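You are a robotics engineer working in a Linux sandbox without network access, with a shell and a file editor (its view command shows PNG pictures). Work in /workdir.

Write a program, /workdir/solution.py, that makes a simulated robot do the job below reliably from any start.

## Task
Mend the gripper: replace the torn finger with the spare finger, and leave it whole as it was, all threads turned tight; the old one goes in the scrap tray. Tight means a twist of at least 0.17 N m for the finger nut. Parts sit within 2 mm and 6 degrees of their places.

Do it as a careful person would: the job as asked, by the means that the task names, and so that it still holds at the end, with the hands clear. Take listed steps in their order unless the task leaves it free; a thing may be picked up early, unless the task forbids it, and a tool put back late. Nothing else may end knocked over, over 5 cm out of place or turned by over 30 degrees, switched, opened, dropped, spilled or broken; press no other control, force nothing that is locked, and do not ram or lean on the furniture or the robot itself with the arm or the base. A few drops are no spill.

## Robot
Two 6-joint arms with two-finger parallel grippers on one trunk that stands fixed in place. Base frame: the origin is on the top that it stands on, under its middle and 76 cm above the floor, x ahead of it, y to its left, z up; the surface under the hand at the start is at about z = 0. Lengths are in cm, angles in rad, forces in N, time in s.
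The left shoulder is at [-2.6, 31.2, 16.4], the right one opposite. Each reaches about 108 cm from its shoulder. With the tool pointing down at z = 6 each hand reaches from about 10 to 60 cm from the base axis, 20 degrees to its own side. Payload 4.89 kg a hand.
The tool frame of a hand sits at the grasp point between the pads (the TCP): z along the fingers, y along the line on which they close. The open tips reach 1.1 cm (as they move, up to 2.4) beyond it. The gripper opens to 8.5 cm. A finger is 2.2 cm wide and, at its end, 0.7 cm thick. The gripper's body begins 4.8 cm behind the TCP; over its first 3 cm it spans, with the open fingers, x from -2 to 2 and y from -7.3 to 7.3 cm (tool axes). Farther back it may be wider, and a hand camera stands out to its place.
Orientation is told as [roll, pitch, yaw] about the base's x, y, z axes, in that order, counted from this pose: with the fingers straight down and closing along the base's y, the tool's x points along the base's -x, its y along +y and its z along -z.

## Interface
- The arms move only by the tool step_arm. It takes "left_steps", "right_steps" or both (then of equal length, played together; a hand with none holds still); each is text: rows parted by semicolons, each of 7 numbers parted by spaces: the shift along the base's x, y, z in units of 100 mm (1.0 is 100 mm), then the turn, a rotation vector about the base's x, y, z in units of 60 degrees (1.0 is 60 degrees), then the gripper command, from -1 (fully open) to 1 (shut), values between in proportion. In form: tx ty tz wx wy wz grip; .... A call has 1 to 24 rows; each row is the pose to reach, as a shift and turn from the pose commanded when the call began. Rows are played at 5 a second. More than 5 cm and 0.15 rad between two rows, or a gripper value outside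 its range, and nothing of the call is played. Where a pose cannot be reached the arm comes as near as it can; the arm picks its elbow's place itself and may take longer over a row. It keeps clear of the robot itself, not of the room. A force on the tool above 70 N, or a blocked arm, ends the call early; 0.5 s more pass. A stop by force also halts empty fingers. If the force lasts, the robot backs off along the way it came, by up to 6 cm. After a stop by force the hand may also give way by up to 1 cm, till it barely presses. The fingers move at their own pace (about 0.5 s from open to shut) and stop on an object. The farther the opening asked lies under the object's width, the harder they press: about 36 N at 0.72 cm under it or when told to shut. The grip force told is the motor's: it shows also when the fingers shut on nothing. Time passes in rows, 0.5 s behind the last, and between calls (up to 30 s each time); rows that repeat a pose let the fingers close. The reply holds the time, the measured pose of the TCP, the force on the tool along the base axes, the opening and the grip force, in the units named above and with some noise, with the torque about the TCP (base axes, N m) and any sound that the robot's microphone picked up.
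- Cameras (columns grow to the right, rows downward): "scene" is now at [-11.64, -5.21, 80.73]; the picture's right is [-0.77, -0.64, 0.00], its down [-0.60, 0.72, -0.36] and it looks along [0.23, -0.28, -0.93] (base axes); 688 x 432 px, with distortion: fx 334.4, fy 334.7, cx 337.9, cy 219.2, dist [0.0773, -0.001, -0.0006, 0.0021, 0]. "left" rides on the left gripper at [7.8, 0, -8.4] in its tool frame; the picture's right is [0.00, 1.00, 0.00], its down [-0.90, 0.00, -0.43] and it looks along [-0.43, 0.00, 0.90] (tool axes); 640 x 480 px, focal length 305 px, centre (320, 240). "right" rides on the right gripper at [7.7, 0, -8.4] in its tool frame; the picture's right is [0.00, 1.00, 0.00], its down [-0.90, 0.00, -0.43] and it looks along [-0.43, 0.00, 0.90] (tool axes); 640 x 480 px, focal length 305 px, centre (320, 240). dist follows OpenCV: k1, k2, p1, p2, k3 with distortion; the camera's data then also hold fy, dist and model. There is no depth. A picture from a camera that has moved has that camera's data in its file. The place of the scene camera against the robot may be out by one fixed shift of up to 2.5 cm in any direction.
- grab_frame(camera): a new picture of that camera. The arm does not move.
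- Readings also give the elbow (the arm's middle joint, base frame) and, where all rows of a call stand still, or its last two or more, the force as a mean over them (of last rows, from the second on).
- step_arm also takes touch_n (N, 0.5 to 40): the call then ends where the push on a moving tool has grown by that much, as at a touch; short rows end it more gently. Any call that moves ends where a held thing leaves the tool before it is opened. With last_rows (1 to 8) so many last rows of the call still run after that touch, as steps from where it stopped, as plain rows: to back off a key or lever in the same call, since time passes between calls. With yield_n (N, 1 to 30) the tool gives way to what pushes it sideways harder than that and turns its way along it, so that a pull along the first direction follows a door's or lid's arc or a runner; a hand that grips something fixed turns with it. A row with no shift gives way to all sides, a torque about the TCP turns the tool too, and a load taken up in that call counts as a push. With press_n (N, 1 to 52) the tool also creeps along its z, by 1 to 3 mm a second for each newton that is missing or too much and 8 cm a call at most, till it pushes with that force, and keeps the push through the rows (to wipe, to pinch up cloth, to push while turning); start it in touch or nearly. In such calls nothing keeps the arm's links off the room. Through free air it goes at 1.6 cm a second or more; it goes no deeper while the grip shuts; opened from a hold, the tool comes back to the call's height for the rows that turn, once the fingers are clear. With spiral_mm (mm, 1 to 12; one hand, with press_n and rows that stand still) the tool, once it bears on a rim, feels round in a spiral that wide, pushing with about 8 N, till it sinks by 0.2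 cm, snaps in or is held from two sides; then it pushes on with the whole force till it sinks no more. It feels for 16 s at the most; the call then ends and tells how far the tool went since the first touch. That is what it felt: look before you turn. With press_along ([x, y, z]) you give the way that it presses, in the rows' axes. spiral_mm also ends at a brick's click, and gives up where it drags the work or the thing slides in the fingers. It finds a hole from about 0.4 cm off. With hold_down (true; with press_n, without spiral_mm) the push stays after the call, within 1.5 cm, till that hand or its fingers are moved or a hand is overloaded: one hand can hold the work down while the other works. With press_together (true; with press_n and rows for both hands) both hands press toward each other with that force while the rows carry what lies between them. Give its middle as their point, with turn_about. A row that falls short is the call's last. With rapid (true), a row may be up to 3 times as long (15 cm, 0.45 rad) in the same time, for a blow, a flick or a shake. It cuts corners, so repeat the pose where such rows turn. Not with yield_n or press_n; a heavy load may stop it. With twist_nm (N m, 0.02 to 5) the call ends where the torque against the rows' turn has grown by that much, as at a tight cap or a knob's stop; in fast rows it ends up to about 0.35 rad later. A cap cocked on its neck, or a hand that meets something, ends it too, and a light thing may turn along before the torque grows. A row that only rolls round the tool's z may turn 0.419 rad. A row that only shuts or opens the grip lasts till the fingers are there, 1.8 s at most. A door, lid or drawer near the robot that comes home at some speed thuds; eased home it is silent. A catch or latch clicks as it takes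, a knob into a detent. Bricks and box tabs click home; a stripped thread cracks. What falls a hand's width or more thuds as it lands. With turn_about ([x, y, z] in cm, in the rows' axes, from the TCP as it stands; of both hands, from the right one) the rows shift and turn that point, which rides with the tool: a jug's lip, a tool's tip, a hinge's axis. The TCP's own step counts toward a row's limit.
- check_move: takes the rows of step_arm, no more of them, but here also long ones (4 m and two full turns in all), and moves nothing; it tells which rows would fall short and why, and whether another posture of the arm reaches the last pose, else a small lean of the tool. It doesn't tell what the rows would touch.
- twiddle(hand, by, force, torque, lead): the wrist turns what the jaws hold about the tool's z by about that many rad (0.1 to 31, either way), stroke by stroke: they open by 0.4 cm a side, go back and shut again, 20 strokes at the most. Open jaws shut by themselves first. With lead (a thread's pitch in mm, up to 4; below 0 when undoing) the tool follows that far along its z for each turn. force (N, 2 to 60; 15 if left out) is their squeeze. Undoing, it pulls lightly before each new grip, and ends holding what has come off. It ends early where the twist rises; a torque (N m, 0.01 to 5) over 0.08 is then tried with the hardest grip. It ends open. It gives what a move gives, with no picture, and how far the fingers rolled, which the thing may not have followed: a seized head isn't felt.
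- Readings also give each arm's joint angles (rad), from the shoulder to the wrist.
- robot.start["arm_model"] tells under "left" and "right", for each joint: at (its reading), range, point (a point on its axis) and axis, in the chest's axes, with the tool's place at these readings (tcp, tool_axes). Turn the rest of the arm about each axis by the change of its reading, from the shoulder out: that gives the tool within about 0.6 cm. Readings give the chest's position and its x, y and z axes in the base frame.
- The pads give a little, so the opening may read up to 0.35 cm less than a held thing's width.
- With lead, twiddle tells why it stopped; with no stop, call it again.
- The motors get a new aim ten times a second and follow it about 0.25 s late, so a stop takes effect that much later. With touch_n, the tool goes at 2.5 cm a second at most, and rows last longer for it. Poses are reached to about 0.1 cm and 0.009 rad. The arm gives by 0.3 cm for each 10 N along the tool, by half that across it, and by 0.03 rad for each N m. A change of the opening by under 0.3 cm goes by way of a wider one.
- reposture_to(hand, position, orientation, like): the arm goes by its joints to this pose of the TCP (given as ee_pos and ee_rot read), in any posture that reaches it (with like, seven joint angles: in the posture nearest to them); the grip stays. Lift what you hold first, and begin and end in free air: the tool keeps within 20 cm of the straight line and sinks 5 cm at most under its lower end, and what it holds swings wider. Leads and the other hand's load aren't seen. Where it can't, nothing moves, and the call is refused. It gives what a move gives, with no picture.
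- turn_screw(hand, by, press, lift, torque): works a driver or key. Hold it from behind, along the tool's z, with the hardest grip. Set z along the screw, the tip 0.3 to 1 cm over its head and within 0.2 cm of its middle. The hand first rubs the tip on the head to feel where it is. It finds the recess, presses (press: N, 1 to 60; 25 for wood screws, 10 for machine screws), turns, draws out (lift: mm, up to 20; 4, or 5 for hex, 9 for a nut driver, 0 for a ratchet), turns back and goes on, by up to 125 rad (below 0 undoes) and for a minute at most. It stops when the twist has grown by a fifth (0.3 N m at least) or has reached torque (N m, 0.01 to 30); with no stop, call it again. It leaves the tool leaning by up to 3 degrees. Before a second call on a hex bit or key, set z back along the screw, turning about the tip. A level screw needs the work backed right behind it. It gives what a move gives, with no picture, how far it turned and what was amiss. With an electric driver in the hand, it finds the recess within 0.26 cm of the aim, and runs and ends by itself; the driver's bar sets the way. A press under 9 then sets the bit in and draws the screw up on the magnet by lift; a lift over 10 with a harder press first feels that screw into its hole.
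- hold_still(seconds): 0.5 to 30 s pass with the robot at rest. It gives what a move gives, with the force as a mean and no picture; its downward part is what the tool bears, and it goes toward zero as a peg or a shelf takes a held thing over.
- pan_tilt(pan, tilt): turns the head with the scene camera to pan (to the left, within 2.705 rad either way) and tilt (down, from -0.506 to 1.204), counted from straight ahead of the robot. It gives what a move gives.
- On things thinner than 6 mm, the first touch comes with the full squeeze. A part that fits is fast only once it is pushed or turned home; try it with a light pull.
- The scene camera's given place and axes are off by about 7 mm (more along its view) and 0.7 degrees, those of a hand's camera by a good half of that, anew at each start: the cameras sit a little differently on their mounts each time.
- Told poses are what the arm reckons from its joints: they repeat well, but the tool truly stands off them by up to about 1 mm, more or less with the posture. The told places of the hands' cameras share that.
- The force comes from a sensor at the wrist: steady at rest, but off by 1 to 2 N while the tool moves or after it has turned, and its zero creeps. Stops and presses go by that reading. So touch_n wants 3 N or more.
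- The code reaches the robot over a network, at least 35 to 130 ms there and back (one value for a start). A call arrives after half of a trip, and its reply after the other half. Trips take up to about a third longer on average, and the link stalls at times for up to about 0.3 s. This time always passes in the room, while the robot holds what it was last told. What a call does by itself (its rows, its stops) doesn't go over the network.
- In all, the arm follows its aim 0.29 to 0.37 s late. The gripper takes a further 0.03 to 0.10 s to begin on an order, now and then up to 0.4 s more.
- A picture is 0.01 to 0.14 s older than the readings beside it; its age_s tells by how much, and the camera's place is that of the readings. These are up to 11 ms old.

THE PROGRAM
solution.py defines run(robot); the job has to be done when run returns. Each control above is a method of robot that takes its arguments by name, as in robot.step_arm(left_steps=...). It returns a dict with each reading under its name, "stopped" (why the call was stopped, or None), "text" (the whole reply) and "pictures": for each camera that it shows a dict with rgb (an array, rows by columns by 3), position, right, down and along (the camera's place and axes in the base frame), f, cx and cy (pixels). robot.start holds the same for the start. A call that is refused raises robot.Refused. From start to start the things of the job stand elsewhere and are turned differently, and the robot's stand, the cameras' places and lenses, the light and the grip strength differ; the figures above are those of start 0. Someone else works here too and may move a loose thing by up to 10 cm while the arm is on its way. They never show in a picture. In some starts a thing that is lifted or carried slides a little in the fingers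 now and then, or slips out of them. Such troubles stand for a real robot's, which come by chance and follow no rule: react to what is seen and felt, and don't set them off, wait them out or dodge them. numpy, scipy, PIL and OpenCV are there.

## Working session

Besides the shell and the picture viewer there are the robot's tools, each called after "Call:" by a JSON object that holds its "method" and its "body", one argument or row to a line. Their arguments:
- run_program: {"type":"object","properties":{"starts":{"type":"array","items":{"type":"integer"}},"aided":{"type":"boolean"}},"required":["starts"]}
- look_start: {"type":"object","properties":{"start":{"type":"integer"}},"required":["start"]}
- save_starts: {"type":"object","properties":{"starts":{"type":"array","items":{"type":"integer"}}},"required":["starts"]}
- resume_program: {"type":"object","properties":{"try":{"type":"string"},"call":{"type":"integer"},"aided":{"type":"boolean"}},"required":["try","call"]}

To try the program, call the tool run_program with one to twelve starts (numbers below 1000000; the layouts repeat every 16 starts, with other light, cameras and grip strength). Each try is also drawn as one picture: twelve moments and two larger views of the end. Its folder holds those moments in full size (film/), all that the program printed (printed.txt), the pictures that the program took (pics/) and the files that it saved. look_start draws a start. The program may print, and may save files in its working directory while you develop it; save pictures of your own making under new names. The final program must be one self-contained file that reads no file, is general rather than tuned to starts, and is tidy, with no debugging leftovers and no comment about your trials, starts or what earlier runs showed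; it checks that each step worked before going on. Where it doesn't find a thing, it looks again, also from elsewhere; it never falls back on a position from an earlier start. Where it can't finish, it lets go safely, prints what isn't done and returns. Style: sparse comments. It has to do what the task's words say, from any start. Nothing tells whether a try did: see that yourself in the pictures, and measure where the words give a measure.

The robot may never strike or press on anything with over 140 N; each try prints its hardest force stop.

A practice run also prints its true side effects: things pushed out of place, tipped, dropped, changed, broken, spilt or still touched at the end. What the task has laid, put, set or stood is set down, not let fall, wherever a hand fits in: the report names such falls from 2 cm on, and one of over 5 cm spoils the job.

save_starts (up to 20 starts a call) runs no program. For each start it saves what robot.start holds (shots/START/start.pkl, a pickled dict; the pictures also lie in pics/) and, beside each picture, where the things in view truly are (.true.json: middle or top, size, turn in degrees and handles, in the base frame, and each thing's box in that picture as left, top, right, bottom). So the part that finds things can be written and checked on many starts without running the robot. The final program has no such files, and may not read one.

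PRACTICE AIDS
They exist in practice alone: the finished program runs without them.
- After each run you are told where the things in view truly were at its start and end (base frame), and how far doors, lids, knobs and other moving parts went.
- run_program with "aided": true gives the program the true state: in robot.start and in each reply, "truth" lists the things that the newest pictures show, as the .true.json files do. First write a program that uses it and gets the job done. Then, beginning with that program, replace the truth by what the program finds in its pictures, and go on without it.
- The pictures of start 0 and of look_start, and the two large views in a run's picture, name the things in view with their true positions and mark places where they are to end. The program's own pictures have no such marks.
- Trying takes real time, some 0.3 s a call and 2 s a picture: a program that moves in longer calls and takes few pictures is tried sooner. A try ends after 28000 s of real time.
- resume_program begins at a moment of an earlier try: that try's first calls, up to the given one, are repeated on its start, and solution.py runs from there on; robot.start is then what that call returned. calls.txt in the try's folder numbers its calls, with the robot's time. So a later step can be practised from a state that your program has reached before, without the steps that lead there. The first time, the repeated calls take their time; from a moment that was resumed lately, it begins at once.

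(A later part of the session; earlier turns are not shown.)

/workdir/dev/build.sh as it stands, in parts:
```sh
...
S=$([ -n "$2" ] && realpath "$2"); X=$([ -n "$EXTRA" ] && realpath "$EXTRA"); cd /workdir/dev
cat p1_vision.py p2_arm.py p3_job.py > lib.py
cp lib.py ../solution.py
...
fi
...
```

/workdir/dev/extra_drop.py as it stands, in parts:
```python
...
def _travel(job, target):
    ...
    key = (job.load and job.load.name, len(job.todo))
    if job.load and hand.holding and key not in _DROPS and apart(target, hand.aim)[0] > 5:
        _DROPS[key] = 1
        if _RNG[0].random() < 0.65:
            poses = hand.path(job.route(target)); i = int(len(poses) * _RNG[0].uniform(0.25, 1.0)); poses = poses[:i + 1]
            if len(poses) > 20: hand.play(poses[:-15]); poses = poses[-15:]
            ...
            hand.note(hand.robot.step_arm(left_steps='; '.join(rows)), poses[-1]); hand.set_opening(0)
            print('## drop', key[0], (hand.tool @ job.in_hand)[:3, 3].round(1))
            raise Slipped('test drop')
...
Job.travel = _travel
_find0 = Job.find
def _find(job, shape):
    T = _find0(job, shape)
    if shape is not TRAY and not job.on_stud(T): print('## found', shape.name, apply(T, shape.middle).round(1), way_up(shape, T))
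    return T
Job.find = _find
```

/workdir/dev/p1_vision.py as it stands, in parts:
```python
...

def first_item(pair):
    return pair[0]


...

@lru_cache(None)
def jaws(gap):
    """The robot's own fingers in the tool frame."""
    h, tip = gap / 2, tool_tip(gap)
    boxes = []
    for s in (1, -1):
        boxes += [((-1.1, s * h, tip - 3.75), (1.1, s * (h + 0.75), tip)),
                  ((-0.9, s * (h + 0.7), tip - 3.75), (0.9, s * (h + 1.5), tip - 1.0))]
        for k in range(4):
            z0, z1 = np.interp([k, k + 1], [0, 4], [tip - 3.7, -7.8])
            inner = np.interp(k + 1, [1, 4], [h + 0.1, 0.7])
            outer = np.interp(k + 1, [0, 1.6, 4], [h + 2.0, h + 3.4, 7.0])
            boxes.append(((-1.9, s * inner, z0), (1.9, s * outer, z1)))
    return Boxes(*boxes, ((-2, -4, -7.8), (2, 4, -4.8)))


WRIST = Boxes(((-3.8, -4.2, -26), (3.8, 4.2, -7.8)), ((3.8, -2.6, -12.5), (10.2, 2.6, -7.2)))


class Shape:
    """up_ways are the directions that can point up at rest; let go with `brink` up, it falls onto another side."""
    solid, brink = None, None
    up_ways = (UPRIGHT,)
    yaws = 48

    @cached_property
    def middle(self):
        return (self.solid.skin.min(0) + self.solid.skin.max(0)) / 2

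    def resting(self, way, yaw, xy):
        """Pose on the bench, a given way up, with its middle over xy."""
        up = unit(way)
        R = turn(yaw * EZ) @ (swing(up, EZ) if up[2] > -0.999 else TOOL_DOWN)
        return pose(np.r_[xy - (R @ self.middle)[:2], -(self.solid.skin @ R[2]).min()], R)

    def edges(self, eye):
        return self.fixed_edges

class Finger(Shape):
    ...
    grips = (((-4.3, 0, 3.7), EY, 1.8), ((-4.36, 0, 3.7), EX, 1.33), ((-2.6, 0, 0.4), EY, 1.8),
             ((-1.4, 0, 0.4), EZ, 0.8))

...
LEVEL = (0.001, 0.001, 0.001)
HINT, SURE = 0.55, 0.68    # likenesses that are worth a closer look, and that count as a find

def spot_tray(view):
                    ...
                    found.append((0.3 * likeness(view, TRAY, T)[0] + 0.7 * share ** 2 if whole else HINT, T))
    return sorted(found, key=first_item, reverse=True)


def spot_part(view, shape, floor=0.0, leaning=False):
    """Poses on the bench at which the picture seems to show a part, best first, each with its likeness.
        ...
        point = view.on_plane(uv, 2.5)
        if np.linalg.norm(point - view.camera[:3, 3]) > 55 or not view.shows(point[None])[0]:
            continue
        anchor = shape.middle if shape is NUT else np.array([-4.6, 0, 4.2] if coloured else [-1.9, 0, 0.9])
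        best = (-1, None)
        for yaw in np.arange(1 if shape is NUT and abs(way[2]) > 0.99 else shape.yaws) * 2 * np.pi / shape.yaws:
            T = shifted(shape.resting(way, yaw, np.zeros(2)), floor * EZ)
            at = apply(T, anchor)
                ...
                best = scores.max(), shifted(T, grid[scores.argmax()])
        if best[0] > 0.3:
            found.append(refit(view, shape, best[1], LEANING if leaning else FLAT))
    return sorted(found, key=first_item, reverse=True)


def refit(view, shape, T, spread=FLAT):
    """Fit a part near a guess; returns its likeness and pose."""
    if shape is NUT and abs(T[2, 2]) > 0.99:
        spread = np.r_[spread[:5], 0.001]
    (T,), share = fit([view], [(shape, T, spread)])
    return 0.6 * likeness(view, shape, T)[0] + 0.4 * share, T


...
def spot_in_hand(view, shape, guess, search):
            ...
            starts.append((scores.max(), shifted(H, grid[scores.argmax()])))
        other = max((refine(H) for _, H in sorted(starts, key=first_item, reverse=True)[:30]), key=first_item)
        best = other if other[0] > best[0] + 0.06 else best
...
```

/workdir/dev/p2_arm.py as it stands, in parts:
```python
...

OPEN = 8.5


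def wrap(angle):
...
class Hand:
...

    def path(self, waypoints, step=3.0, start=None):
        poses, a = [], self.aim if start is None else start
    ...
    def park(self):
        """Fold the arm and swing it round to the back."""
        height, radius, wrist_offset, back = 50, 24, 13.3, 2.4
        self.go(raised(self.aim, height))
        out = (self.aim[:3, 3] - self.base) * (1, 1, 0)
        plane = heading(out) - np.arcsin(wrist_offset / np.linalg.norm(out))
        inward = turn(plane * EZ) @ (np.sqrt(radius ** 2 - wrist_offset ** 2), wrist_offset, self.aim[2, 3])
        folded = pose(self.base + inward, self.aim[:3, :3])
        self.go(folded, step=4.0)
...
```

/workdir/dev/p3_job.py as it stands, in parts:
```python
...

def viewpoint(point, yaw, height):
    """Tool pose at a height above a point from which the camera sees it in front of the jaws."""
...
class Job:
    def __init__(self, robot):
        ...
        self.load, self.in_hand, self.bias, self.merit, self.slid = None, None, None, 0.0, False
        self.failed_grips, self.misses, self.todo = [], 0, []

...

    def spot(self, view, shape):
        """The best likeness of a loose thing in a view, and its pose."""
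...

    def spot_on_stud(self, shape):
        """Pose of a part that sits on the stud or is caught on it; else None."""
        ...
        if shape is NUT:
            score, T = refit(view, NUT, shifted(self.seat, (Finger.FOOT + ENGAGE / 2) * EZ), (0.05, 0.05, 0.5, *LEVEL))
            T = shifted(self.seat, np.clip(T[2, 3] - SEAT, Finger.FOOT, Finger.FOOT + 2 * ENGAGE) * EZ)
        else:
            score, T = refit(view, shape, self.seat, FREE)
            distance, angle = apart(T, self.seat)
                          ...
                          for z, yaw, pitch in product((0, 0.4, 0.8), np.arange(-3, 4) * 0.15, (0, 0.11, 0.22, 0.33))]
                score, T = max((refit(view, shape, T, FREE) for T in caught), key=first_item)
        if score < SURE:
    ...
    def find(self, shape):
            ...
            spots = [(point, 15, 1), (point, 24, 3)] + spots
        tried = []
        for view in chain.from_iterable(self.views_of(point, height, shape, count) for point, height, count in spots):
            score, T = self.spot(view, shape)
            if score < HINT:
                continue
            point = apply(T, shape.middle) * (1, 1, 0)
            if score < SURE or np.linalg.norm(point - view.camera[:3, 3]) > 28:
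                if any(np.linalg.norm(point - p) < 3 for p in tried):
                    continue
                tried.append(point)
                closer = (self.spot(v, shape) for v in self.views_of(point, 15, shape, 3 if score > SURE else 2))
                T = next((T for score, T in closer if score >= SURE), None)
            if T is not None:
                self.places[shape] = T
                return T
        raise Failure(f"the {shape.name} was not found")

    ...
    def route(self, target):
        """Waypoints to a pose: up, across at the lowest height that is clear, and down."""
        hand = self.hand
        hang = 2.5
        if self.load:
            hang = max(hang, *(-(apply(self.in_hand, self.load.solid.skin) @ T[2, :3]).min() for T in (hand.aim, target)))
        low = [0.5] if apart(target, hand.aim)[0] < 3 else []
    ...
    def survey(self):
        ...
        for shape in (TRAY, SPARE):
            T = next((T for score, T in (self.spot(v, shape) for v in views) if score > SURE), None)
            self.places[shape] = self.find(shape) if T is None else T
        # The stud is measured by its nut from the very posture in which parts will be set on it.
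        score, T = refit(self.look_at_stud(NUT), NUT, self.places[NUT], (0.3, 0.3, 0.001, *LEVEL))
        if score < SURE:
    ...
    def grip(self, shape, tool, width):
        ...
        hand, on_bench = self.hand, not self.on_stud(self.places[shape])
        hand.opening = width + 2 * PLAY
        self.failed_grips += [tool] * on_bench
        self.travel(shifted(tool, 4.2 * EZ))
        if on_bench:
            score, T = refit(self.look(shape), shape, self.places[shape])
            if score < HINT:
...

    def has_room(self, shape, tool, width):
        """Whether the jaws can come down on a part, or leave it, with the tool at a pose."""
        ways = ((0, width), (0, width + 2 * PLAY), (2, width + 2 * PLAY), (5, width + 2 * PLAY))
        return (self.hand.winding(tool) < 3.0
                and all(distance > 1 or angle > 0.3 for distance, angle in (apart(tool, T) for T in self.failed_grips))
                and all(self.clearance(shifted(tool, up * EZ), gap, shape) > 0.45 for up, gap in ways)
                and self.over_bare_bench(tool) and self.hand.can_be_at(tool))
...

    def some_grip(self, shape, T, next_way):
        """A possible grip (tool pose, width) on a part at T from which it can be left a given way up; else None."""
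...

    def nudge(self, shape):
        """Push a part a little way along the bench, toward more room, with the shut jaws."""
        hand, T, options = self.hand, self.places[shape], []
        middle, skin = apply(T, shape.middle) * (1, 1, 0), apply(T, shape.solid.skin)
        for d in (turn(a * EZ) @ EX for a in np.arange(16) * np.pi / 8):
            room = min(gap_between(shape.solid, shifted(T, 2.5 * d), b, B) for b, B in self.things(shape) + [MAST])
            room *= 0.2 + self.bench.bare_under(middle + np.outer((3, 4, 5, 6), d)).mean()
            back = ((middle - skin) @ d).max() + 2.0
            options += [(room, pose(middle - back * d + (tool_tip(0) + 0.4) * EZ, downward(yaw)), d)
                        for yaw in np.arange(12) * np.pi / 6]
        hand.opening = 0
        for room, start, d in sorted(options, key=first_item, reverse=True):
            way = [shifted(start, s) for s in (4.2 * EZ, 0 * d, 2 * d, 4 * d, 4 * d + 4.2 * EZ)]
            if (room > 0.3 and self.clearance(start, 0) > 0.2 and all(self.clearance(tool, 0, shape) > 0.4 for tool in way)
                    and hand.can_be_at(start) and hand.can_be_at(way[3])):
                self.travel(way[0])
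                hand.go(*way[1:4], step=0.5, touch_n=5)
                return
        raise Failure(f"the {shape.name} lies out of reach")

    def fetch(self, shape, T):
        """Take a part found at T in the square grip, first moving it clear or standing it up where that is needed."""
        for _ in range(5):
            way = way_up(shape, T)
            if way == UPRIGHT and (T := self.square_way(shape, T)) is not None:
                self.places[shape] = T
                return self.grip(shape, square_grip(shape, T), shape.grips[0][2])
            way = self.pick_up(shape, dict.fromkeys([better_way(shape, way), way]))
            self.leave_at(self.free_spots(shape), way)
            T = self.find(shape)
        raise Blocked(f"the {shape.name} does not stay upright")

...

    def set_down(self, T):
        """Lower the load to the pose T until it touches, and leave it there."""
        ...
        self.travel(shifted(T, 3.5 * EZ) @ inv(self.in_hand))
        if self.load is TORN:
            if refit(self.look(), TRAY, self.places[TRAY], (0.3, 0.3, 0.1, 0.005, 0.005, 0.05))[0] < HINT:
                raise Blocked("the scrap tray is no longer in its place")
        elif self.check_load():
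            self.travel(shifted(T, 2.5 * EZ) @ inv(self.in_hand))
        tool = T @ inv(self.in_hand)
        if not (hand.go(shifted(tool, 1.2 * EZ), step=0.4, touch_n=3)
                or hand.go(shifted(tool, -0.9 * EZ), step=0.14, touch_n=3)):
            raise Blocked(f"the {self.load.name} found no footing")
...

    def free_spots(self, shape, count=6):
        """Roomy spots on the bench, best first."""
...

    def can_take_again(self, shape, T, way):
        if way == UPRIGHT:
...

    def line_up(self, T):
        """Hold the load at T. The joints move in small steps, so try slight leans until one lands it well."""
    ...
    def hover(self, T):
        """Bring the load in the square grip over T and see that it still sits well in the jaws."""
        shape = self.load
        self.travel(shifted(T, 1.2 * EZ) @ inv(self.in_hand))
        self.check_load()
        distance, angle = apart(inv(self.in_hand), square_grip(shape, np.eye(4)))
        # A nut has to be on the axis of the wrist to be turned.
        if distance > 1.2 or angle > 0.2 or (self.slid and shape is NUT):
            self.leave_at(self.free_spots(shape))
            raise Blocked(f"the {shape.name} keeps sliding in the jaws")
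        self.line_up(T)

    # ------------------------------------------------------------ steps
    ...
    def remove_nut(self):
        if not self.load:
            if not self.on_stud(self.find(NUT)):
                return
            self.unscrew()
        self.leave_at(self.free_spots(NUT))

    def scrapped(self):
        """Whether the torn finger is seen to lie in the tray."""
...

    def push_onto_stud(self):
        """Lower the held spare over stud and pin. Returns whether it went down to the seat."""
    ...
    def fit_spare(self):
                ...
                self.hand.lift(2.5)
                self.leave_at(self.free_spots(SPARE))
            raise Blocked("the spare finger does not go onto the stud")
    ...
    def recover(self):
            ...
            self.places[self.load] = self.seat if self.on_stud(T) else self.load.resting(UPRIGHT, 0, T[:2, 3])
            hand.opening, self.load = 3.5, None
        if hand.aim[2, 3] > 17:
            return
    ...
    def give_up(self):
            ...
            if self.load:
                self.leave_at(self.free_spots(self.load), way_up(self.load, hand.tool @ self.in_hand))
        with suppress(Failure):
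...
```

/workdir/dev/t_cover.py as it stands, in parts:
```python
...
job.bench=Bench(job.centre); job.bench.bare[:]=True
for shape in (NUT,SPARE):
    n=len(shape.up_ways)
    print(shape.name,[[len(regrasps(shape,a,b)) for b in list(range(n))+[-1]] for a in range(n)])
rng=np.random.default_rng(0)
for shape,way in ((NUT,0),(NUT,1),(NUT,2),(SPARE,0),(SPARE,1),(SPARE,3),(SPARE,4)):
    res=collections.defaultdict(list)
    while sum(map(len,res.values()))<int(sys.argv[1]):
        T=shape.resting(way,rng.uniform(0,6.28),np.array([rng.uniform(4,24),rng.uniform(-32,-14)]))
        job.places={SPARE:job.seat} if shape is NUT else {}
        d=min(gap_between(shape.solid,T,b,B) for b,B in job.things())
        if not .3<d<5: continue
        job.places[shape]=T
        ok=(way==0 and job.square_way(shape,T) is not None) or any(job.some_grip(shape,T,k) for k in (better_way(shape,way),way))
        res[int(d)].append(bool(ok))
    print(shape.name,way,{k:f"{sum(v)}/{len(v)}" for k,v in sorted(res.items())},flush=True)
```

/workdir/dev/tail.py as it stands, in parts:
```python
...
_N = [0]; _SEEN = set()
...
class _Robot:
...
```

```bash
cd /workdir/dev && python3 - <<'E'
s=open('p1_vision.py').read()
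def rep(a,b,n=1):
    global s
    assert s.count(a)>=1,a
    s=s.replace(a,b)
rep("def spot_part(view, shape, floor=0.0, leaning=False):","def spot_part(view, shape, leaning=False):")
rep("T = shifted(shape.resting(way, yaw, np.zeros(2)), floor * EZ)","T = shape.resting(way, yaw, np.zeros(2))")
rep("""        if best[0] > 0.3:
            found.append(refit(view, shape, best[1], LEANING if leaning else FLAT))
    return sorted(found, key=first_item, reverse=True)
""","""        found.append(best)
    found = [refit([view], shape, T, LEANING if leaning else FLAT) for score, T in best_first(found)[:25] if score > 0.3]
    return best_first(found)
""")
rep('''def refit(view, shape, T, spread=FLAT):
    """Fit a part near a guess; returns its likeness and pose."""
    if shape is NUT and abs(T[2, 2]) > 0.99:
        spread = np.r_[spread[:5], 0.001]
    (T,), share = fit([view], [(shape, T, spread)])
    return 0.6 * likeness(view, shape, T)[0] + 0.4 * share, T
''','''def refit(views, shape, T, spread=FLAT):
    """Fit a part near a guess; returns its likeness in the two best views, and its pose."""
    if shape is NUT and abs(T[2, 2]) > 0.99:
        spread = np.r_[spread[:5], 0.001]
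    (T,), share = fit(views, [(shape, T, spread)])
    return 0.6 * np.mean(sorted(likeness(view, shape, T)[0] for view in views)[-2:]) + 0.4 * share, T
''')
rep('''def first_item(pair):
    return pair[0]
''','''def best_first(scored):
    return sorted(scored, key=lambda item: -item[0])
''')
rep("return sorted(found, key=first_item, reverse=True)","return best_first(found)")
rep("other = max((refine(H) for _, H in sorted(starts, key=first_item, reverse=True)[:30]), key=first_item)","other = best_first(refine(H) for _, H in best_first(starts)[:30])[0]")
rep("HINT, SURE = 0.55, 0.68    # likenesses that are worth a closer look, and that count as a find",
    "FAINT, HINT, SURE, CERTAIN = 0.35, 0.55, 0.68, 0.8    # grades of likeness")
rep("""             ((-1.4, 0, 0.4), EZ, 0.8))""","""             ((-4.2, 0, 0.5), EY, 1.8), ((-0.6, 0, 0.4), EY, 1.8), ((-1.4, 0, 0.4), EZ, 0.8))""")
open('p1_vision.py','w').write(s)

s=open('p2_arm.py').read()
rep('''    def path(self, waypoints''','''    def wrist_height(self, T):
        """Height of the forearm's end with the tool at a pose."""
        centre = apply(T, -WRIST_LENGTH * EZ)
        return centre[2] + WRIST_LINK * unit(np.cross(turn(self.plane(centre) * EZ) @ EY, T[:3, 2]))[2]

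    def plane(self, point):
        """Heading of the plane in which the arm lies when its wrist is over a point."""
        out = (point - self.base)[:2]
        return heading(out) - np.arcsin(min(WRIST_OFFSET / np.linalg.norm(out), 1))

    def path(self, waypoints''')
rep("OPEN = 8.5\n","OPEN = 8.5\nWRIST_LENGTH, WRIST_LINK, WRIST_OFFSET = 24.2, 10.0, 13.3\n")
rep('''        height, radius, wrist_offset, back = 50, 24, 13.3, 2.4
        self.go(raised(self.aim, height))
        out = (self.aim[:3, 3] - self.base) * (1, 1, 0)
        plane = heading(out) - np.arcsin(wrist_offset / np.linalg.norm(out))
        inward = turn(plane * EZ) @ (np.sqrt(radius ** 2 - wrist_offset ** 2), wrist_offset, self.aim[2, 3])
''','''        height, reach, back = 50, 20, 2.4
        self.go(raised(self.aim, height))
        inward = turn(self.plane(self.aim[:3, 3]) * EZ) @ (reach, WRIST_OFFSET, self.aim[2, 3])
''')
open('p2_arm.py','w').write(s)

s=open('p3_job.py').read()
a=s.index("@lru_cache(None)\ndef regrasps"); b=s.index("def viewpoint(")
s=s[:a]+'''@lru_cache(None)
def regrasps(shape, way, next_way):
    """Grips, best first, in which a part lying one way up can be taken and left another way up.

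    Each is the tool's pose in the part's frame, with the width held.
    """
    T, goal = (shape.resting(up, 0, np.zeros(2)) for up in (way, next_way))
    options = []
    for (point, axis, width), side in product(shape.grips, (1, -1)):
        y = side * T[:3, :3] @ axis
        slants = np.abs([y[2], goal[2, :3] @ axis])
        if slants.max() > 0.72:
            continue
        shut = jaws(round(width, 1))
        for pitch, depth, aside in product(np.arange(-6, 7) * 0.16, (GRIP_DEPTH, 1.4, 2.0), (0, 0.6)):
            z = turn(pitch * y) @ unit(y * y[2] - EZ)
            x = np.cross(y, z)
            grip = inv(T) @ pose(apply(T, point) - depth * z + aside * np.sign(x[2]) * x, np.c_[x, y, z])
            tilts = np.array([np.pi - lean(P @ grip) for P in (T, goal)])
            if (tilts.max() < 1.0 and shut.distance(apply(inv(grip), shape.solid.skin)).min() > -0.1
                    and min(apply(P @ grip, solid.skin)[:, 2].min() for P in (T, goal) for solid in (shut, WRIST)) > 0.2):
                cost = tilts @ tilts + slants @ slants + 0.2 * (depth + aside) + 0.3 * (point != shape.grips[0][0])
                options.append((-cost, grip, width))
    return [option[1:] for option in best_first(options)]


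def nearest_ways(shape, T):
    """The ways up in which a part can rest, starting with the one nearest to a pose."""
    return sorted(shape.up_ways, key=lambda way: -T[2, :3] @ way)


def way_up(shape, T):
    way = nearest_ways(shape, T)[0]
    return way if T[2, :3] @ way > 0.985 else tuple(T[2, :3].round(2))


'''+s[b:]

a=s.index("    def spot(self, view, shape):"); b=s.index("    def spot_on_stud(")
s=s[:a]+'''    def spot(self, view, shape, leaning=False):
        """Poses at which a view seems to show a loose thing, best first, each with its likeness."""
        if shape is TRAY:
            return spot_tray(view)
        return [(score, T) for score, T in spot_part(view, shape, leaning) if not self.is_twin(view, shape, T)]

    def is_twin(self, view, shape, T):
        """Whether what looks like one of the two loose fingers is the other one."""
        if shape is NUT:
            return False
        if (rubber := rubber_left(view, T)) is not None:
            return (rubber < 0.8) != shape.worn
        twin = self.places.get(SPARE if shape is TORN else TORN)
        return twin is not None and np.linalg.norm(apply(T, shape.middle) - apply(twin, shape.middle)) < 1.5

    def inspect(self, shape, point):
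        """Likeness and pose of a thing near a point. Unless one view is clear, three are weighed together."""
        def near(found):
            return [(score, T) for score, T in found if np.linalg.norm((apply(T, shape.middle) - point)[:2]) < 8][:4]

        views, found = [], []
        for view in self.views_of(point, 15, shape, 3):
            views.append(view)
            found = best_first(found + near(self.spot(view, shape)))
            if found and found[0][0] >= CERTAIN:
                return found[0]
        if shape is not TRAY:
            leaning = [refit(views, shape, T, LEANING) for view in views for _, T in near(self.spot(view, shape, True))]
            found = [refit(views, shape, T) for _, T in found] + [(score - 0.04, T) for score, T in leaning]
        return best_first(found + [(0.0, None)])[0]

'''+s[b:]
rep("score, T = refit(view, NUT, shifted(self.seat","score, T = refit([view], NUT, shifted(self.seat")
rep("score, T = refit(view, shape, self.seat, FREE)","score, T = refit([view], shape, self.seat, FREE)")
rep("score, T = max((refit(view, shape, T, FREE) for T in caught), key=first_item)","score, T = best_first(refit([view], shape, T, FREE) for T in caught)[0]")
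a=s.index("        tried = []\n"); b=s.index("        raise Failure(f\"the {shape.name} was not found\")")
s=s[:a]+'''        tried = []
        for view in chain.from_iterable(self.views_of(point, height, shape, count) for point, height, count in spots):
            for score, T in self.spot(view, shape)[:1]:
                point = apply(T, shape.middle) * (1, 1, 0)
                if score < CERTAIN or np.linalg.norm(point - view.camera[:3, 3]) > 28:
                    if score < FAINT or any(np.linalg.norm(point - p) < 3 for p in tried):
                        continue
                    tried.append(point)
                    score, T = self.inspect(shape, point)
                if score > (HINT + SURE) / 2:
                    self.places[shape] = T
                    return T
'''+s[b:]
rep("T = next((T for score, T in (self.spot(v, shape) for v in views) if score > SURE), None)","T = next((T for v in views for score, T in self.spot(v, shape) if score > SURE), None)")
rep("refit(self.look_at_stud(NUT), NUT,","refit([self.look_at_stud(NUT)], NUT,")
rep("refit(self.look(shape), shape, self.places[shape])","refit([self.look(shape)], shape, self.places[shape])")
rep("refit(self.look(), TRAY,","refit([self.look()], TRAY,")
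rep("""        return (self.hand.winding(tool) < 3.0
""","""        return (self.hand.winding(tool) < 3.0 and self.hand.wrist_height(tool) > 16.5
""")
a=s.index("    def some_grip("); b=s.index("    def nudge(")
s=s[:a]+'''    def some_grip(self, shape, T, next_ways):
        """A possible grip on a part at T from which it can be left one of some ways up: tool pose, width, that way."""
        for way in next_ways:
            refused = []
            for grip, width in regrasps(shape, way_up(shape, T), way):
                if all(distance > 0.5 or angle > 0.1 for distance, angle in (apart(grip, other) for other in refused)):
                    if self.has_room(shape, T @ grip, width):
                        return T @ grip, width, way
                    refused.append(grip)
        return None

    def pick_up(self, shape, next_ways):
        """Grip a part so that it can be left one of some ways up, and return that way. Else make room round it."""
        T = self.places[shape]
        if found := self.some_grip(shape, T, next_ways):
            self.grip(shape, *found[:2])
            return found[2]
        for other in (NUT, SPARE):
            P = self.places.get(other)
            if other is not shape and P is not None and not self.on_stud(P) and gap_between(other.solid, P, shape.solid, T) < 4:
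                if found := self.some_grip(other, self.find(other), other.up_ways):
                    self.grip(other, *found[:2])
                    self.put_down(found[2])
                    break
        else:
            self.nudge(shape)
        raise Blocked(f"the {shape.name} lies where it cannot be gripped")

'''+s[b:]
rep("for room, start, d in sorted(options, key=first_item, reverse=True):","for room, start, d in best_first(options):")
a=s.index("        for _ in range(5):\n            way = way_up(shape, T)"); b=s.index("        raise Blocked(f\"the {shape.name} does not stay upright\")")
s=s[:a]+'''        for _ in range(5):
            if way_up(shape, T) == UPRIGHT and (P := self.square_way(shape, T)) is not None:
                self.places[shape] = P
                return self.grip(shape, square_grip(shape, P), shape.grips[0][2])
            self.put_down(self.pick_up(shape, [UPRIGHT, shape.brink, *nearest_ways(shape, T)]))
            T = self.find(shape)
'''+s[b:]
rep("""        elif self.check_load():
            self.travel(shifted(T, 2.5 * EZ) @ inv(self.in_hand))
""","""        elif self.check_load():
            if not self.can_leave(T):
                raise Blocked(f"the {self.load.name} has turned in the jaws")
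            self.travel(shifted(T, 2.5 * EZ) @ inv(self.in_hand))
""")
rep("        if self.load is TORN:\n            if refit(","        if self.in_tray(self.load, T):\n            if refit(")
a=s.index("    def can_take_again("); b=s.index("    def line_up(")
s=s[:a]+'''    def can_leave(self, T):
        tool = shifted(T, 0.6 * EZ) @ inv(self.in_hand)
        return self.hand.winding(tool) < 2.85 and self.has_room(self.load, tool, self.hand.gap)

    def can_take_again(self, shape, T, way):
        if way == UPRIGHT:
            return self.square_way(shape, T) is not None
        return way == shape.brink or self.some_grip(shape, T, [UPRIGHT, shape.brink]) is not None

    def leave_at(self, xy, way, floor=0.0):
        """Try to set the load down at a spot, turned so that it can be taken again. Returns whether that worked."""
        hand, shape, options = self.hand, self.load, []
        for yaw in np.arange(16) * np.pi / 8:
            T = shifted(shape.resting(way, yaw, xy), floor * EZ)
            tool = T @ inv(self.in_hand)
            under_arm = self.bench.bare_under(apply(tool, np.outer(np.arange(6, 36, 2), -EZ)))
            options.append((2 * under_arm.mean() - 0.3 * abs(hand.angles(tool) - hand.angles(hand.aim))[2], T, tool))
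        for _, T, tool in best_first(options):
            if self.can_leave(T) and (floor or self.can_take_again(shape, T, way)):
                try:
                    self.set_down(T)
                    return True
                except Blocked:
                    self.failed_grips.append(tool)
                    hand.lift(3)
                    return not self.load
        return False

    def load_ways(self):
        """The ways up in which the load can rest, starting with the one for which the tool tilts least."""
        return nearest_ways(self.load, pose(R=TOOL_DOWN) @ self.in_hand)

    def put_down(self, way=UPRIGHT):
        """Leave the load at a roomy spot, if possible a given way up."""
        shape, spots = self.load, list(self.free_spots(self.load))
        if not any(self.leave_at(xy, way) for way, xy in product(dict.fromkeys([way, *self.load_ways()]), spots)):
            self.failed_grips = []
            raise Blocked(f"there is no place to leave the {shape.name}")

    def holds(self, shape):
        """Whether a part is in the jaws; any other is put down."""
        if self.load and self.load is not shape:
            self.put_down()
        return self.load is shape

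    def sits_square(self):
        distance, angle = apart(inv(self.in_hand), square_grip(self.load, np.eye(4)))
        # A nut has to be on the axis of the wrist to be turned.
        return distance < 1.2 and angle < 0.2 and not (self.slid and self.load is NUT)

'''+s[b:]
a=s.index("        shape = self.load\n        self.travel(shifted(T, 1.2"); b=s.index("        self.line_up(T)\n")
s=s[:a]+'''        shape = self.load
        if self.sits_square():
            self.travel(shifted(T, 1.2 * EZ) @ inv(self.in_hand))
            self.check_load()
        if not self.sits_square():
            self.put_down()
            raise Blocked(f"the {shape.name} does not sit square in the jaws")
'''+s[b:]
rep("        self.leave_at(self.free_spots(NUT))","        self.put_down()")
rep("                self.leave_at(self.free_spots(SPARE))","                self.put_down()")
rep("""        if not self.load:
            T = self.find(SPARE)""","""        if not self.holds(SPARE):
            T = self.find(SPARE)""")
rep("""        if not self.load:
            T = self.find(NUT)""","""        if not self.holds(NUT):
            T = self.find(NUT)""")
a=s.index("    def scrapped(self):"); b=s.index("    def push_onto_stud(")
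s=s[:a]+'''    def in_tray(self, shape, T):
        X = apply(inv(self.places[TRAY]) @ T, shape.solid.skin)
        return (np.abs(X[:, :2]) < (6, 5)).all() and X[:, 2].min() < TRAY.FLOOR + 1

    def scrapped(self):
        """Whether the torn finger is seen to lie in the tray."""
        score, T = self.inspect(TORN, self.find(TRAY)[:3, 3])
        if score > HINT:
            self.places[TORN] = T
        return score > HINT and self.in_tray(TORN, T)

    def scrap_torn_finger(self):
        hand, ways = self.hand, []
        if self.holds(TORN):
            self.find(TRAY)
        elif TORN in self.places and self.on_stud(self.places[TORN]):
            self.places[TORN] = self.seat
            try:
                self.grip(TORN, square_grip(TORN, self.seat), FINGER_WIDTH)
            except Missed:
                del self.places[TORN]
                raise
            hand.lift(3, step=0.5)
        elif self.scrapped():
            return
        else:
            ways = [self.pick_up(TORN, nearest_ways(TORN, self.find(TORN)))]
        if not any(self.leave_at(self.places[TRAY][:2, 3], way, TRAY.FLOOR) for way in dict.fromkeys(ways + self.load_ways())):
            if len(self.failed_grips) not in (1, 2):
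                self.put_down()
            raise Blocked("the torn finger could not be set down in the scrap tray")
        if not self.scrapped():
            raise Blocked("the torn finger is not in the scrap tray")

'''+s[b:]
rep("self.leave_at(self.free_spots(self.load), way_up(self.load, hand.tool @ self.in_hand))","self.put_down(self.load_ways()[0])")
open('p3_job.py','w').write(s)
E
grep -n "first_item\|BRINK\|better_way\|leave_at" p1_vision.py p2_arm.py p3_job.py
```

```text
p3_job.py:449:    def leave_at(self, xy, way, floor=0.0):
p3_job.py:475:        if not any(self.leave_at(xy, way) for way, xy in product(dict.fromkeys([way, *self.load_ways()]), spots)):
p3_job.py:559:        if not any(self.leave_at(self.places[TRAY][:2, 3], way, TRAY.FLOOR) for way in dict.fromkeys(ways + self.load_ways())):
```

```bash
cd /workdir/dev && python3 - <<'E'
def rep(a,b):
    global s
    assert s.count(a)==1,(a,s.count(a))
    s=s.replace(a,b)
s=open('p1_vision.py').read()
rep('''def spot_part(view, shape, leaning=False):
    """Poses on the bench at which the picture seems to show a part, best first, each with its likeness.

    With leaning, the part may rest any way up, as it does against something else.
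    """
''','''def spot_part(view, shape, near=None):
    """Poses on the bench at which the picture seems to show a part, best first, each with its likeness.

    Near a given point the part may also lean on something, any way up.
    """
    leaning = near is not None
''')
rep('''        if np.linalg.norm(point - view.camera[:3, 3]) > 55 or not view.shows(point[None])[0]:
            continue
''','''        far = np.linalg.norm(point - near) > 8 if leaning else np.linalg.norm(point - view.camera[:3, 3]) > 55
        if far or not view.shows(point[None])[0]:
            continue
''')
open('p1_vision.py','w').write(s)

s=open('p3_job.py').read()
rep("def spot(self, view, shape, leaning=False):","def spot(self, view, shape, near=None):")
rep("spot_part(view, shape, leaning)","spot_part(view, shape, near)")
rep("near(self.spot(view, shape, True))","near(self.spot(view, shape, point))")
rep("T[2, :3] @ way > 0.985","T[2, :3] @ way > 0.997")
a=s.index("    def leave_at("); b=s.index("    def load_ways(")
s=s[:a]+'''    def placement(self, xy, way, floor=0.0):
        """A pose at a spot in which the load can be left and, on the bench, be taken again; else None."""
        hand, shape, options = self.hand, self.load, []
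        for yaw in np.arange(16) * np.pi / 8:
            T = shifted(shape.resting(way, yaw, xy), floor * EZ)
            tool = T @ inv(self.in_hand)
            under_arm = self.bench.bare_under(apply(tool, np.outer(np.arange(6, 36, 2), -EZ)))
            options.append((2 * under_arm.mean() - 0.3 * abs(hand.angles(tool) - hand.angles(hand.aim))[2], T))
        return next((T for _, T in best_first(options)
                     if self.can_leave(T) and (floor or self.can_take_again(shape, T, way))), None)

'''+s[b:]
rep('''        if not any(self.leave_at(xy, way) for way, xy in product(dict.fromkeys([way, *self.load_ways()]), spots)):
            self.failed_grips = []
            raise Blocked(f"there is no place to leave the {shape.name}")
''','''        for way, xy in product(dict.fromkeys([way, *self.load_ways()]), spots):
            if (T := self.placement(xy, way)) is not None:
                with suppress(Blocked):
                    self.set_down(T)
                if not self.load:
                    return
                self.hand.lift(2)
        self.failed_grips = []
        raise Blocked(f"there is no place to leave the {shape.name}")
''')
rep('''        hand = self.hand
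        self.travel(shifted(T, 3.5 * EZ) @ inv(self.in_hand))
''','''        hand = self.hand
        self.failed_grips.append(T @ inv(self.in_hand))
        self.travel(shifted(T, 3.5 * EZ) @ inv(self.in_hand))
''')
rep('''        elif self.check_load():
            if not self.can_leave(T):
                raise Blocked(f"the {self.load.name} has turned in the jaws")
            self.travel(shifted(T, 2.5 * EZ) @ inv(self.in_hand))
''','''        self.failed_grips.pop()
        if self.load is not TORN and self.check_load():
            if not self.can_leave(T):
                raise Blocked(f"the {self.load.name} has turned in the jaws")
            self.travel(shifted(T, 2.5 * EZ) @ inv(self.in_hand))
''')
a=s.index("    def set_down("); b=s.index("    def free_spots(")
print(s[a:b])
open('p3_job.py','w').write(s)
E
```

```text
    def set_down(self, T):
        """Lower the load to the pose T until it touches, and leave it there."""
        hand = self.hand
        self.failed_grips.append(T @ inv(self.in_hand))
        self.travel(shifted(T, 3.5 * EZ) @ inv(self.in_hand))
        if self.in_tray(self.load, T):
            if refit([self.look()], TRAY, self.places[TRAY], (0.3, 0.3, 0.1, 0.005, 0.005, 0.05))[0] < HINT:
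                raise Blocked("the scrap tray is no longer in its place")
        self.failed_grips.pop()
        if self.load is not TORN and self.check_load():
            if not self.can_leave(T):
                raise Blocked(f"the {self.load.name} has turned in the jaws")
            self.travel(shifted(T, 2.5 * EZ) @ inv(self.in_hand))
        tool = T @ inv(self.in_hand)
        if not (hand.go(shifted(tool, 1.2 * EZ), step=0.4, touch_n=3)
                or hand.go(shifted(tool, -0.9 * EZ), step=0.14, touch_n=3)):
            raise Blocked(f"the {self.load.name} found no footing")
        self.let_go()
        hand.lift(4)
```

```bash
cd /workdir/dev && python3 - <<'E'
def rep(a,b):
    global s
    assert s.count(a)==1,(a,s.count(a))
    s=s.replace(a,b)
s=open('p3_job.py').read()
a=s.index("    def set_down("); b=s.index("    def free_spots(")
s=s[:a]+'''    def lower(self, T):
        """Bring the load down to the pose T until it touches."""
        hand, shape = self.hand, self.load
        self.travel(shifted(T, 3.5 * EZ) @ inv(self.in_hand))
        if self.in_tray(shape, T):
            if refit([self.look()], TRAY, self.places[TRAY], (0.3, 0.3, 0.1, 0.005, 0.005, 0.05))[0] < HINT:
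                raise Blocked("the scrap tray is no longer in its place")
        elif self.check_load():
            if not self.can_leave(T):
                raise Blocked(f"the {shape.name} has turned in the jaws")
            self.travel(shifted(T, 2.5 * EZ) @ inv(self.in_hand))
        tool = T @ inv(self.in_hand)
        if not (hand.go(shifted(tool, 1.2 * EZ), step=0.4, touch_n=3)
                or hand.go(shifted(tool, -0.9 * EZ), step=0.14, touch_n=3)):
            raise Blocked(f"the {shape.name} found no footing")

    def set_down(self, T):
        try:
            self.lower(T)
        except Blocked:
            self.failed_grips.append(T @ inv(self.in_hand))
            raise
        self.let_go()
        self.hand.lift(4)

'''+s[b:]
a=s.index("        elif self.scrapped():\n"); b=s.index("        if not self.scrapped():")
s=s[:a]+'''        elif self.scrapped() and not (self.fallen is TORN and self.some_grip(TORN, self.places[TORN], TORN.up_ways)):
            return
        else:
            ways = [self.pick_up(TORN, nearest_ways(TORN, self.find(TORN)))]
        for way in dict.fromkeys(ways + self.load_ways()):
            if (T := self.placement(self.places[TRAY][:2, 3], way, TRAY.FLOOR)) is not None:
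                self.set_down(T)
                break
        else:
            self.put_down()
'''+s[b:]
rep("            hand.opening, self.load = 3.5, None\n","            hand.opening, self.fallen, self.load = 3.5, self.load, None\n")
rep("        hand.opening = width + 2 * PLAY\n        self.failed_grips +=","        hand.opening, self.fallen = width + 2 * PLAY, None\n        self.failed_grips +=")
rep("self.failed_grips, self.misses, self.todo = [], 0, []","self.failed_grips, self.fallen, self.misses, self.todo = [], None, 0, []")
open('p3_job.py','w').write(s)

s=open('t_cover.py').read()
s=s[:s.index("for shape in (NUT,SPARE)")]+'''
for shape in (NUT,SPARE):
    t=time.time(); print(shape.name,[[len(regrasps(shape,a,b)) for b in shape.up_ways+(shape.brink,)] for a in shape.up_ways],round(time.time()-t))
rng=np.random.default_rng(0)
for shape,way in ((NUT,0),(NUT,1),(NUT,2),(SPARE,0),(SPARE,1),(SPARE,3),(SPARE,4)):
    res=collections.defaultdict(list); t=time.time(); bad=[]
    while sum(map(len,res.values()))<int(sys.argv[1]):
        T=shape.resting(shape.up_ways[way],rng.uniform(0,6.28),np.array([rng.uniform(4,24),rng.uniform(-32,-14)]))
        job.places={SPARE:job.seat} if shape is NUT else {}
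        d=min(gap_between(shape.solid,T,b,B) for b,B in job.things())
        if not 0<d<3: continue
        job.places[shape]=T
        ok=(way==0 and job.square_way(shape,T) is not None) or job.some_grip(shape,T,[UPRIGHT,shape.brink,*nearest_ways(shape,T)])
        res[int(d)].append(bool(ok))
        if not ok: bad.append(np.r_[apply(T,shape.middle)[:2]-job.centre[:2],np.degrees(heading(T[:3,2]))].round(1).tolist())
    print(shape.name,way,{k:f"{sum(v)}/{len(v)}" for k,v in sorted(res.items())},round(time.time()-t),bad[:6],flush=True)
'''
open('t_cover.py','w').write(s)
E
OMP_NUM_THREADS=1 timeout 550 python3 t_cover.py 30
```

```text
nut [[1152, 3, 0, 0], [11, 60, 0, 41], [0, 0, 776, 11]] 3
spare finger [[308, 0, 0, 0, 0, 203], [5, 60, 0, 4, 0, 1], [5, 0, 60, 4, 0, 1], [7, 0, 0, 464, 0, 0], [0, 0, 0, 0, 396, 60]] 2
nut 0 {0: '4/4', 1: '17/17', 2: '9/9'} 1 []
nut 1 {0: '8/11', 1: '8/10', 2: '8/9'} 3 [[-1.0, -8.9, -141.3], [-0.7, -10.8, 7.1], [6.9, -3.8, 76.1], [-1.7, -9.1, 153.5], [-6.7, -3.6, 89.8], [-6.5, -2.3, -41.4]]
nut 2 {0: '9/11', 1: '9/9', 2: '10/10'} 25 [[-3.0, -8.2, 0.0], [1.5, -8.4, 0.0]]
spare finger 0 {0: '10/11', 1: '7/7', 2: '12/12'} 6 [[1.6, -8.4, 0.0]]
spare finger 1 {0: '13/13', 1: '7/7', 2: '10/10'} 1 []
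spare finger 3 {0: '9/9', 1: '9/9', 2: '12/12'} 1 []
spare finger 4 {0: '9/10', 1: '13/13', 2: '7/7'} 7 [[1.3, -8.5, -164.6]]
```

```bash
cd /workdir/dev && python3 - <<'E'
s=open('t_cover.py').read()
s=s[:s.index("for shape in (NUT,SPARE)")]+'''
rng=np.random.default_rng(1)
job.travel=lambda T:None; job.hand.go=lambda *a,**k:None
job.hand.tool=pose([14,-22,12],downward(0)); job.hand.joints=[1.21]
for shape,way in ((NUT,1),(NUT,2),(SPARE,0),(SPARE,1),(SPARE,4)):
    res=collections.Counter(); t=time.time(); bad=[]
    while sum(res.values())<int(sys.argv[1]):
        T=shape.resting(shape.up_ways[way],rng.uniform(0,6.28),np.array([rng.uniform(4,24),rng.uniform(-32,-14)]))
        job.places={SPARE:job.seat} if shape is NUT else {}
        d=min(gap_between(shape.solid,T,b,B) for b,B in job.things())
        if not -.05<d<2.5: continue
        job.places[shape]=T
        ok='grip' if (way==0 and job.square_way(shape,T) is not None) or job.some_grip(shape,T,[UPRIGHT,shape.brink,*nearest_ways(shape,T)]) else None
        if not ok:
            try: job.nudge(shape); ok='nudge'
            except Failure: bad.append(np.r_[apply(T,shape.middle)[:2]-job.centre[:2],np.degrees(heading(T[:3,2])),d].round(1).tolist())
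        res[ok]+=1
    print(shape.name,way,dict(res),round(time.time()-t),bad[:8],flush=True)
'''
open('t_cover.py','w').write(s)
E
OMP_NUM_THREADS=1 timeout 550 python3 t_cover.py 60
```

```text
nut 1 {None: 5, 'grip': 47, 'nudge': 8} 13 [[-3.8, -8.4, 161.3, 0.8], [2.7, -9.2, -141.9, 1.0], [-1.0, -9.4, -48.7, 0.5], [5.7, 0.5, 110.5, 0.1], [2.8, -9.1, -8.5, 1.0]]
nut 2 {'grip': 57, None: 3} 43 [[-1.2, -8.4, 0.0, 0.1], [0.8, -8.4, 0.0, 0.1], [-1.1, -8.3, 0.0, -0.0]]
spare finger 0 {'grip': 55, None: 2, 'nudge': 3} 33 [[-6.7, 0.8, 0.0, -0.0], [-6.8, -1.0, 0.0, 0.0]]
spare finger 1 {'grip': 59, None: 1} 2 [[-3.7, -6.5, 0.1, 0.9]]
spare finger 4 {'grip': 55, None: 4, 'nudge': 1} 27 [[-5.1, -5.1, 109.7, 0.7], [2.4, -8.2, -137.2, -0.0], [1.2, -8.5, 11.3, 0.2], [-5.2, -3.9, 89.0, 0.2]]
```

```bash
cd /workdir/dev && python3 - <<'E'
s=open('p3_job.py').read()
a=s.index("    def nudge("); b=s.index("    def fetch(")
s=s[:a]+'''    def nudge(self, shape):
        """Push a part a little way along the bench, toward more room, with the shut jaws."""
        hand, T, pushes = self.hand, self.places[shape], []
        middle, skin = apply(T, shape.middle) * (1, 1, 0), apply(T, shape.solid.skin)
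        for d in (turn(a * EZ) @ EX for a in np.arange(16) * np.pi / 8):
            now, *later = (min(gap_between(shape.solid, shifted(T, s * d), b, B) for b, B in self.things(shape) + [MAST])
                           for s in (0, 1, 2.5, 6))
            if min(later[:2]) > min(now, 0.3) - 0.15:
                pushes.append((np.mean(later) * (0.2 + self.bench.bare_under(middle + np.outer((3, 4, 5, 6), d)).mean()), d))
        outward = np.cross(EZ, unit(middle - self.centre))
        hand.opening = 0
        for (_, d), tilt, height, yaw in product(best_first(pushes), (0, 0.45), (0.4, 1.2), np.arange(12) * np.pi / 6):
            R = turn(tilt * outward) @ downward(yaw)
            start = pose(middle - (((middle - skin) @ d).max() + 1.6) * d + height * EZ - tool_tip(0) * R[:, 2], R)
            way = [shifted(start, s) for s in (4.2 * EZ, 0 * d, 2 * d, 3.6 * d, 3.6 * d + 4.2 * EZ)]
            if (all(self.clearance(tool, 0) > 0.2 for tool in way[:2]) and all(self.clearance(tool, 0, shape) > 0.4 for tool in way)
                    and self.is_untried(start) and hand.can_be_at(start) and hand.can_be_at(way[3])):
                self.failed_grips.append(start)
                self.travel(way[0])
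                hand.go(*way[1:4], step=0.5, touch_n=5)
                return
        raise Failure(f"the {shape.name} lies out of reach")

'''+s[b:]
a="""                and all(distance > 1 or angle > 0.3 for distance, angle in (apart(tool, T) for T in self.failed_grips))
"""
assert a in s
s=s.replace(a,"")
s=s.replace("self.hand.wrist_height(tool) > 16.5\n","self.hand.wrist_height(tool) > 16.5 and self.is_untried(tool)\n")
s=s.replace("    def has_room(","""    def is_untried(self, tool):
        return all(distance > 1 or angle > 0.3 for distance, angle in (apart(tool, T) for T in self.failed_grips))

    def has_room(""")
open('p3_job.py','w').write(s)
E
sed -i 's/job.places\[shape\]=T/job.places[shape]=T; job.failed_grips=[]/' t_cover.py; OMP_NUM_THREADS=1 timeout 570 python3 t_cover.py 60
```

```text
nut 1 {'nudge': 13, 'grip': 47} 23 []
nut 2 {'grip': 57, None: 3} 48 [[-1.2, -8.4, 0.0, 0.1], [0.8, -8.4, 0.0, 0.1], [-1.1, -8.3, 0.0, -0.0]]
spare finger 0 {'grip': 55, 'nudge': 5} 39 []
spare finger 1 {'grip': 59, None: 1} 4 [[-3.7, -6.5, 0.1, 0.9]]
spare finger 4 {'grip': 55, 'nudge': 4, None: 1} 39 [[1.2, -8.5, 11.3, 0.2]]
```

```bash
cd /workdir/dev && python3 - <<'E'
s=open('extra_drop.py').read()
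s=s.replace("key not in _DROPS and","_DROPS.get(key, 0) < 3 and").replace("_DROPS[key] = 1","_DROPS[key] = _DROPS.get(key, 0) + 1").replace("< 0.65:","< 0.6:").replace("uniform(0.25, 1.0)","uniform(0.15, 1.0)")
s=s.replace("print('## drop'","print('#  drop'")
s=s[:s.index("_find0 =")]+'''_find0 = Job.find
def _find(job, shape):
    T = _find0(job, shape)
    if shape is not TRAY and not job.on_stud(T):
        w = way_up(shape, T); t = _TRUTH.get(shape.name.split()[0]); m = apply(T, shape.middle)
        bad = t is None or np.linalg.norm(m - t['centre']) > 0.6 or abs(np.degrees(lean(T)) - t['tilt']) > 8
        print('##' if bad or w not in shape.up_ways else '# ', 'found', _N[0], shape.name, m.round(1), round(np.degrees(lean(T))), *(('TRUE', t['centre'], t['tilt']) if bad and t else ()))
    return T
Job.find = _find
'''
open('extra_drop.py','w').write(s)
s=open('tail.py').read()
s=s.replace("_N = [0]; _SEEN = set()","_N = [0]; _SEEN = set(); _TRUTH = {}")
s=s.replace("""                t = [f"{x['name']""","""                _TRUTH.update({x['name'].split()[x['name'][0]=='f']: x for x in t})
                t = [f"{x['name']""")
s=s.replace("'unscrew', 'start_thread')","'unscrew', 'start_thread', 'put_down')")
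s=s.replace("_trace(Job, 'scrapped', lambda r, j: r)","_trace(Job, 'scrapped', lambda r, j: r)\n_trace(Job, 'inspect', lambda r, j, s, p: r[1] is not None and _list([r], s))")
s=s.replace("r = _ti(j); print('##', r,","r = _ti(j); print('# ' if r else '##', r,")
s=s.replace("load=names[job.load],","load=names[job.load], fallen=names[job.fallen],").replace("d['load'] = G.get(d['load'])","d['load'] = G.get(d['load']); d['fallen'] = G.get(d.get('fallen'))")
s=s.replace("    lines = open('log.txt').read().splitlines(); last = None\n","    lines = open('log.txt').read().splitlines(); last = None\n    print(sum(l.startswith('#  drop') for l in lines), 'drops', _N[0], 'calls')\n")
open('tail.py','w').write(s)
E
cd .. && EXTRA=dev/extra_drop.py dev/build.sh debug
```

```text
1705 ../solution.py
```

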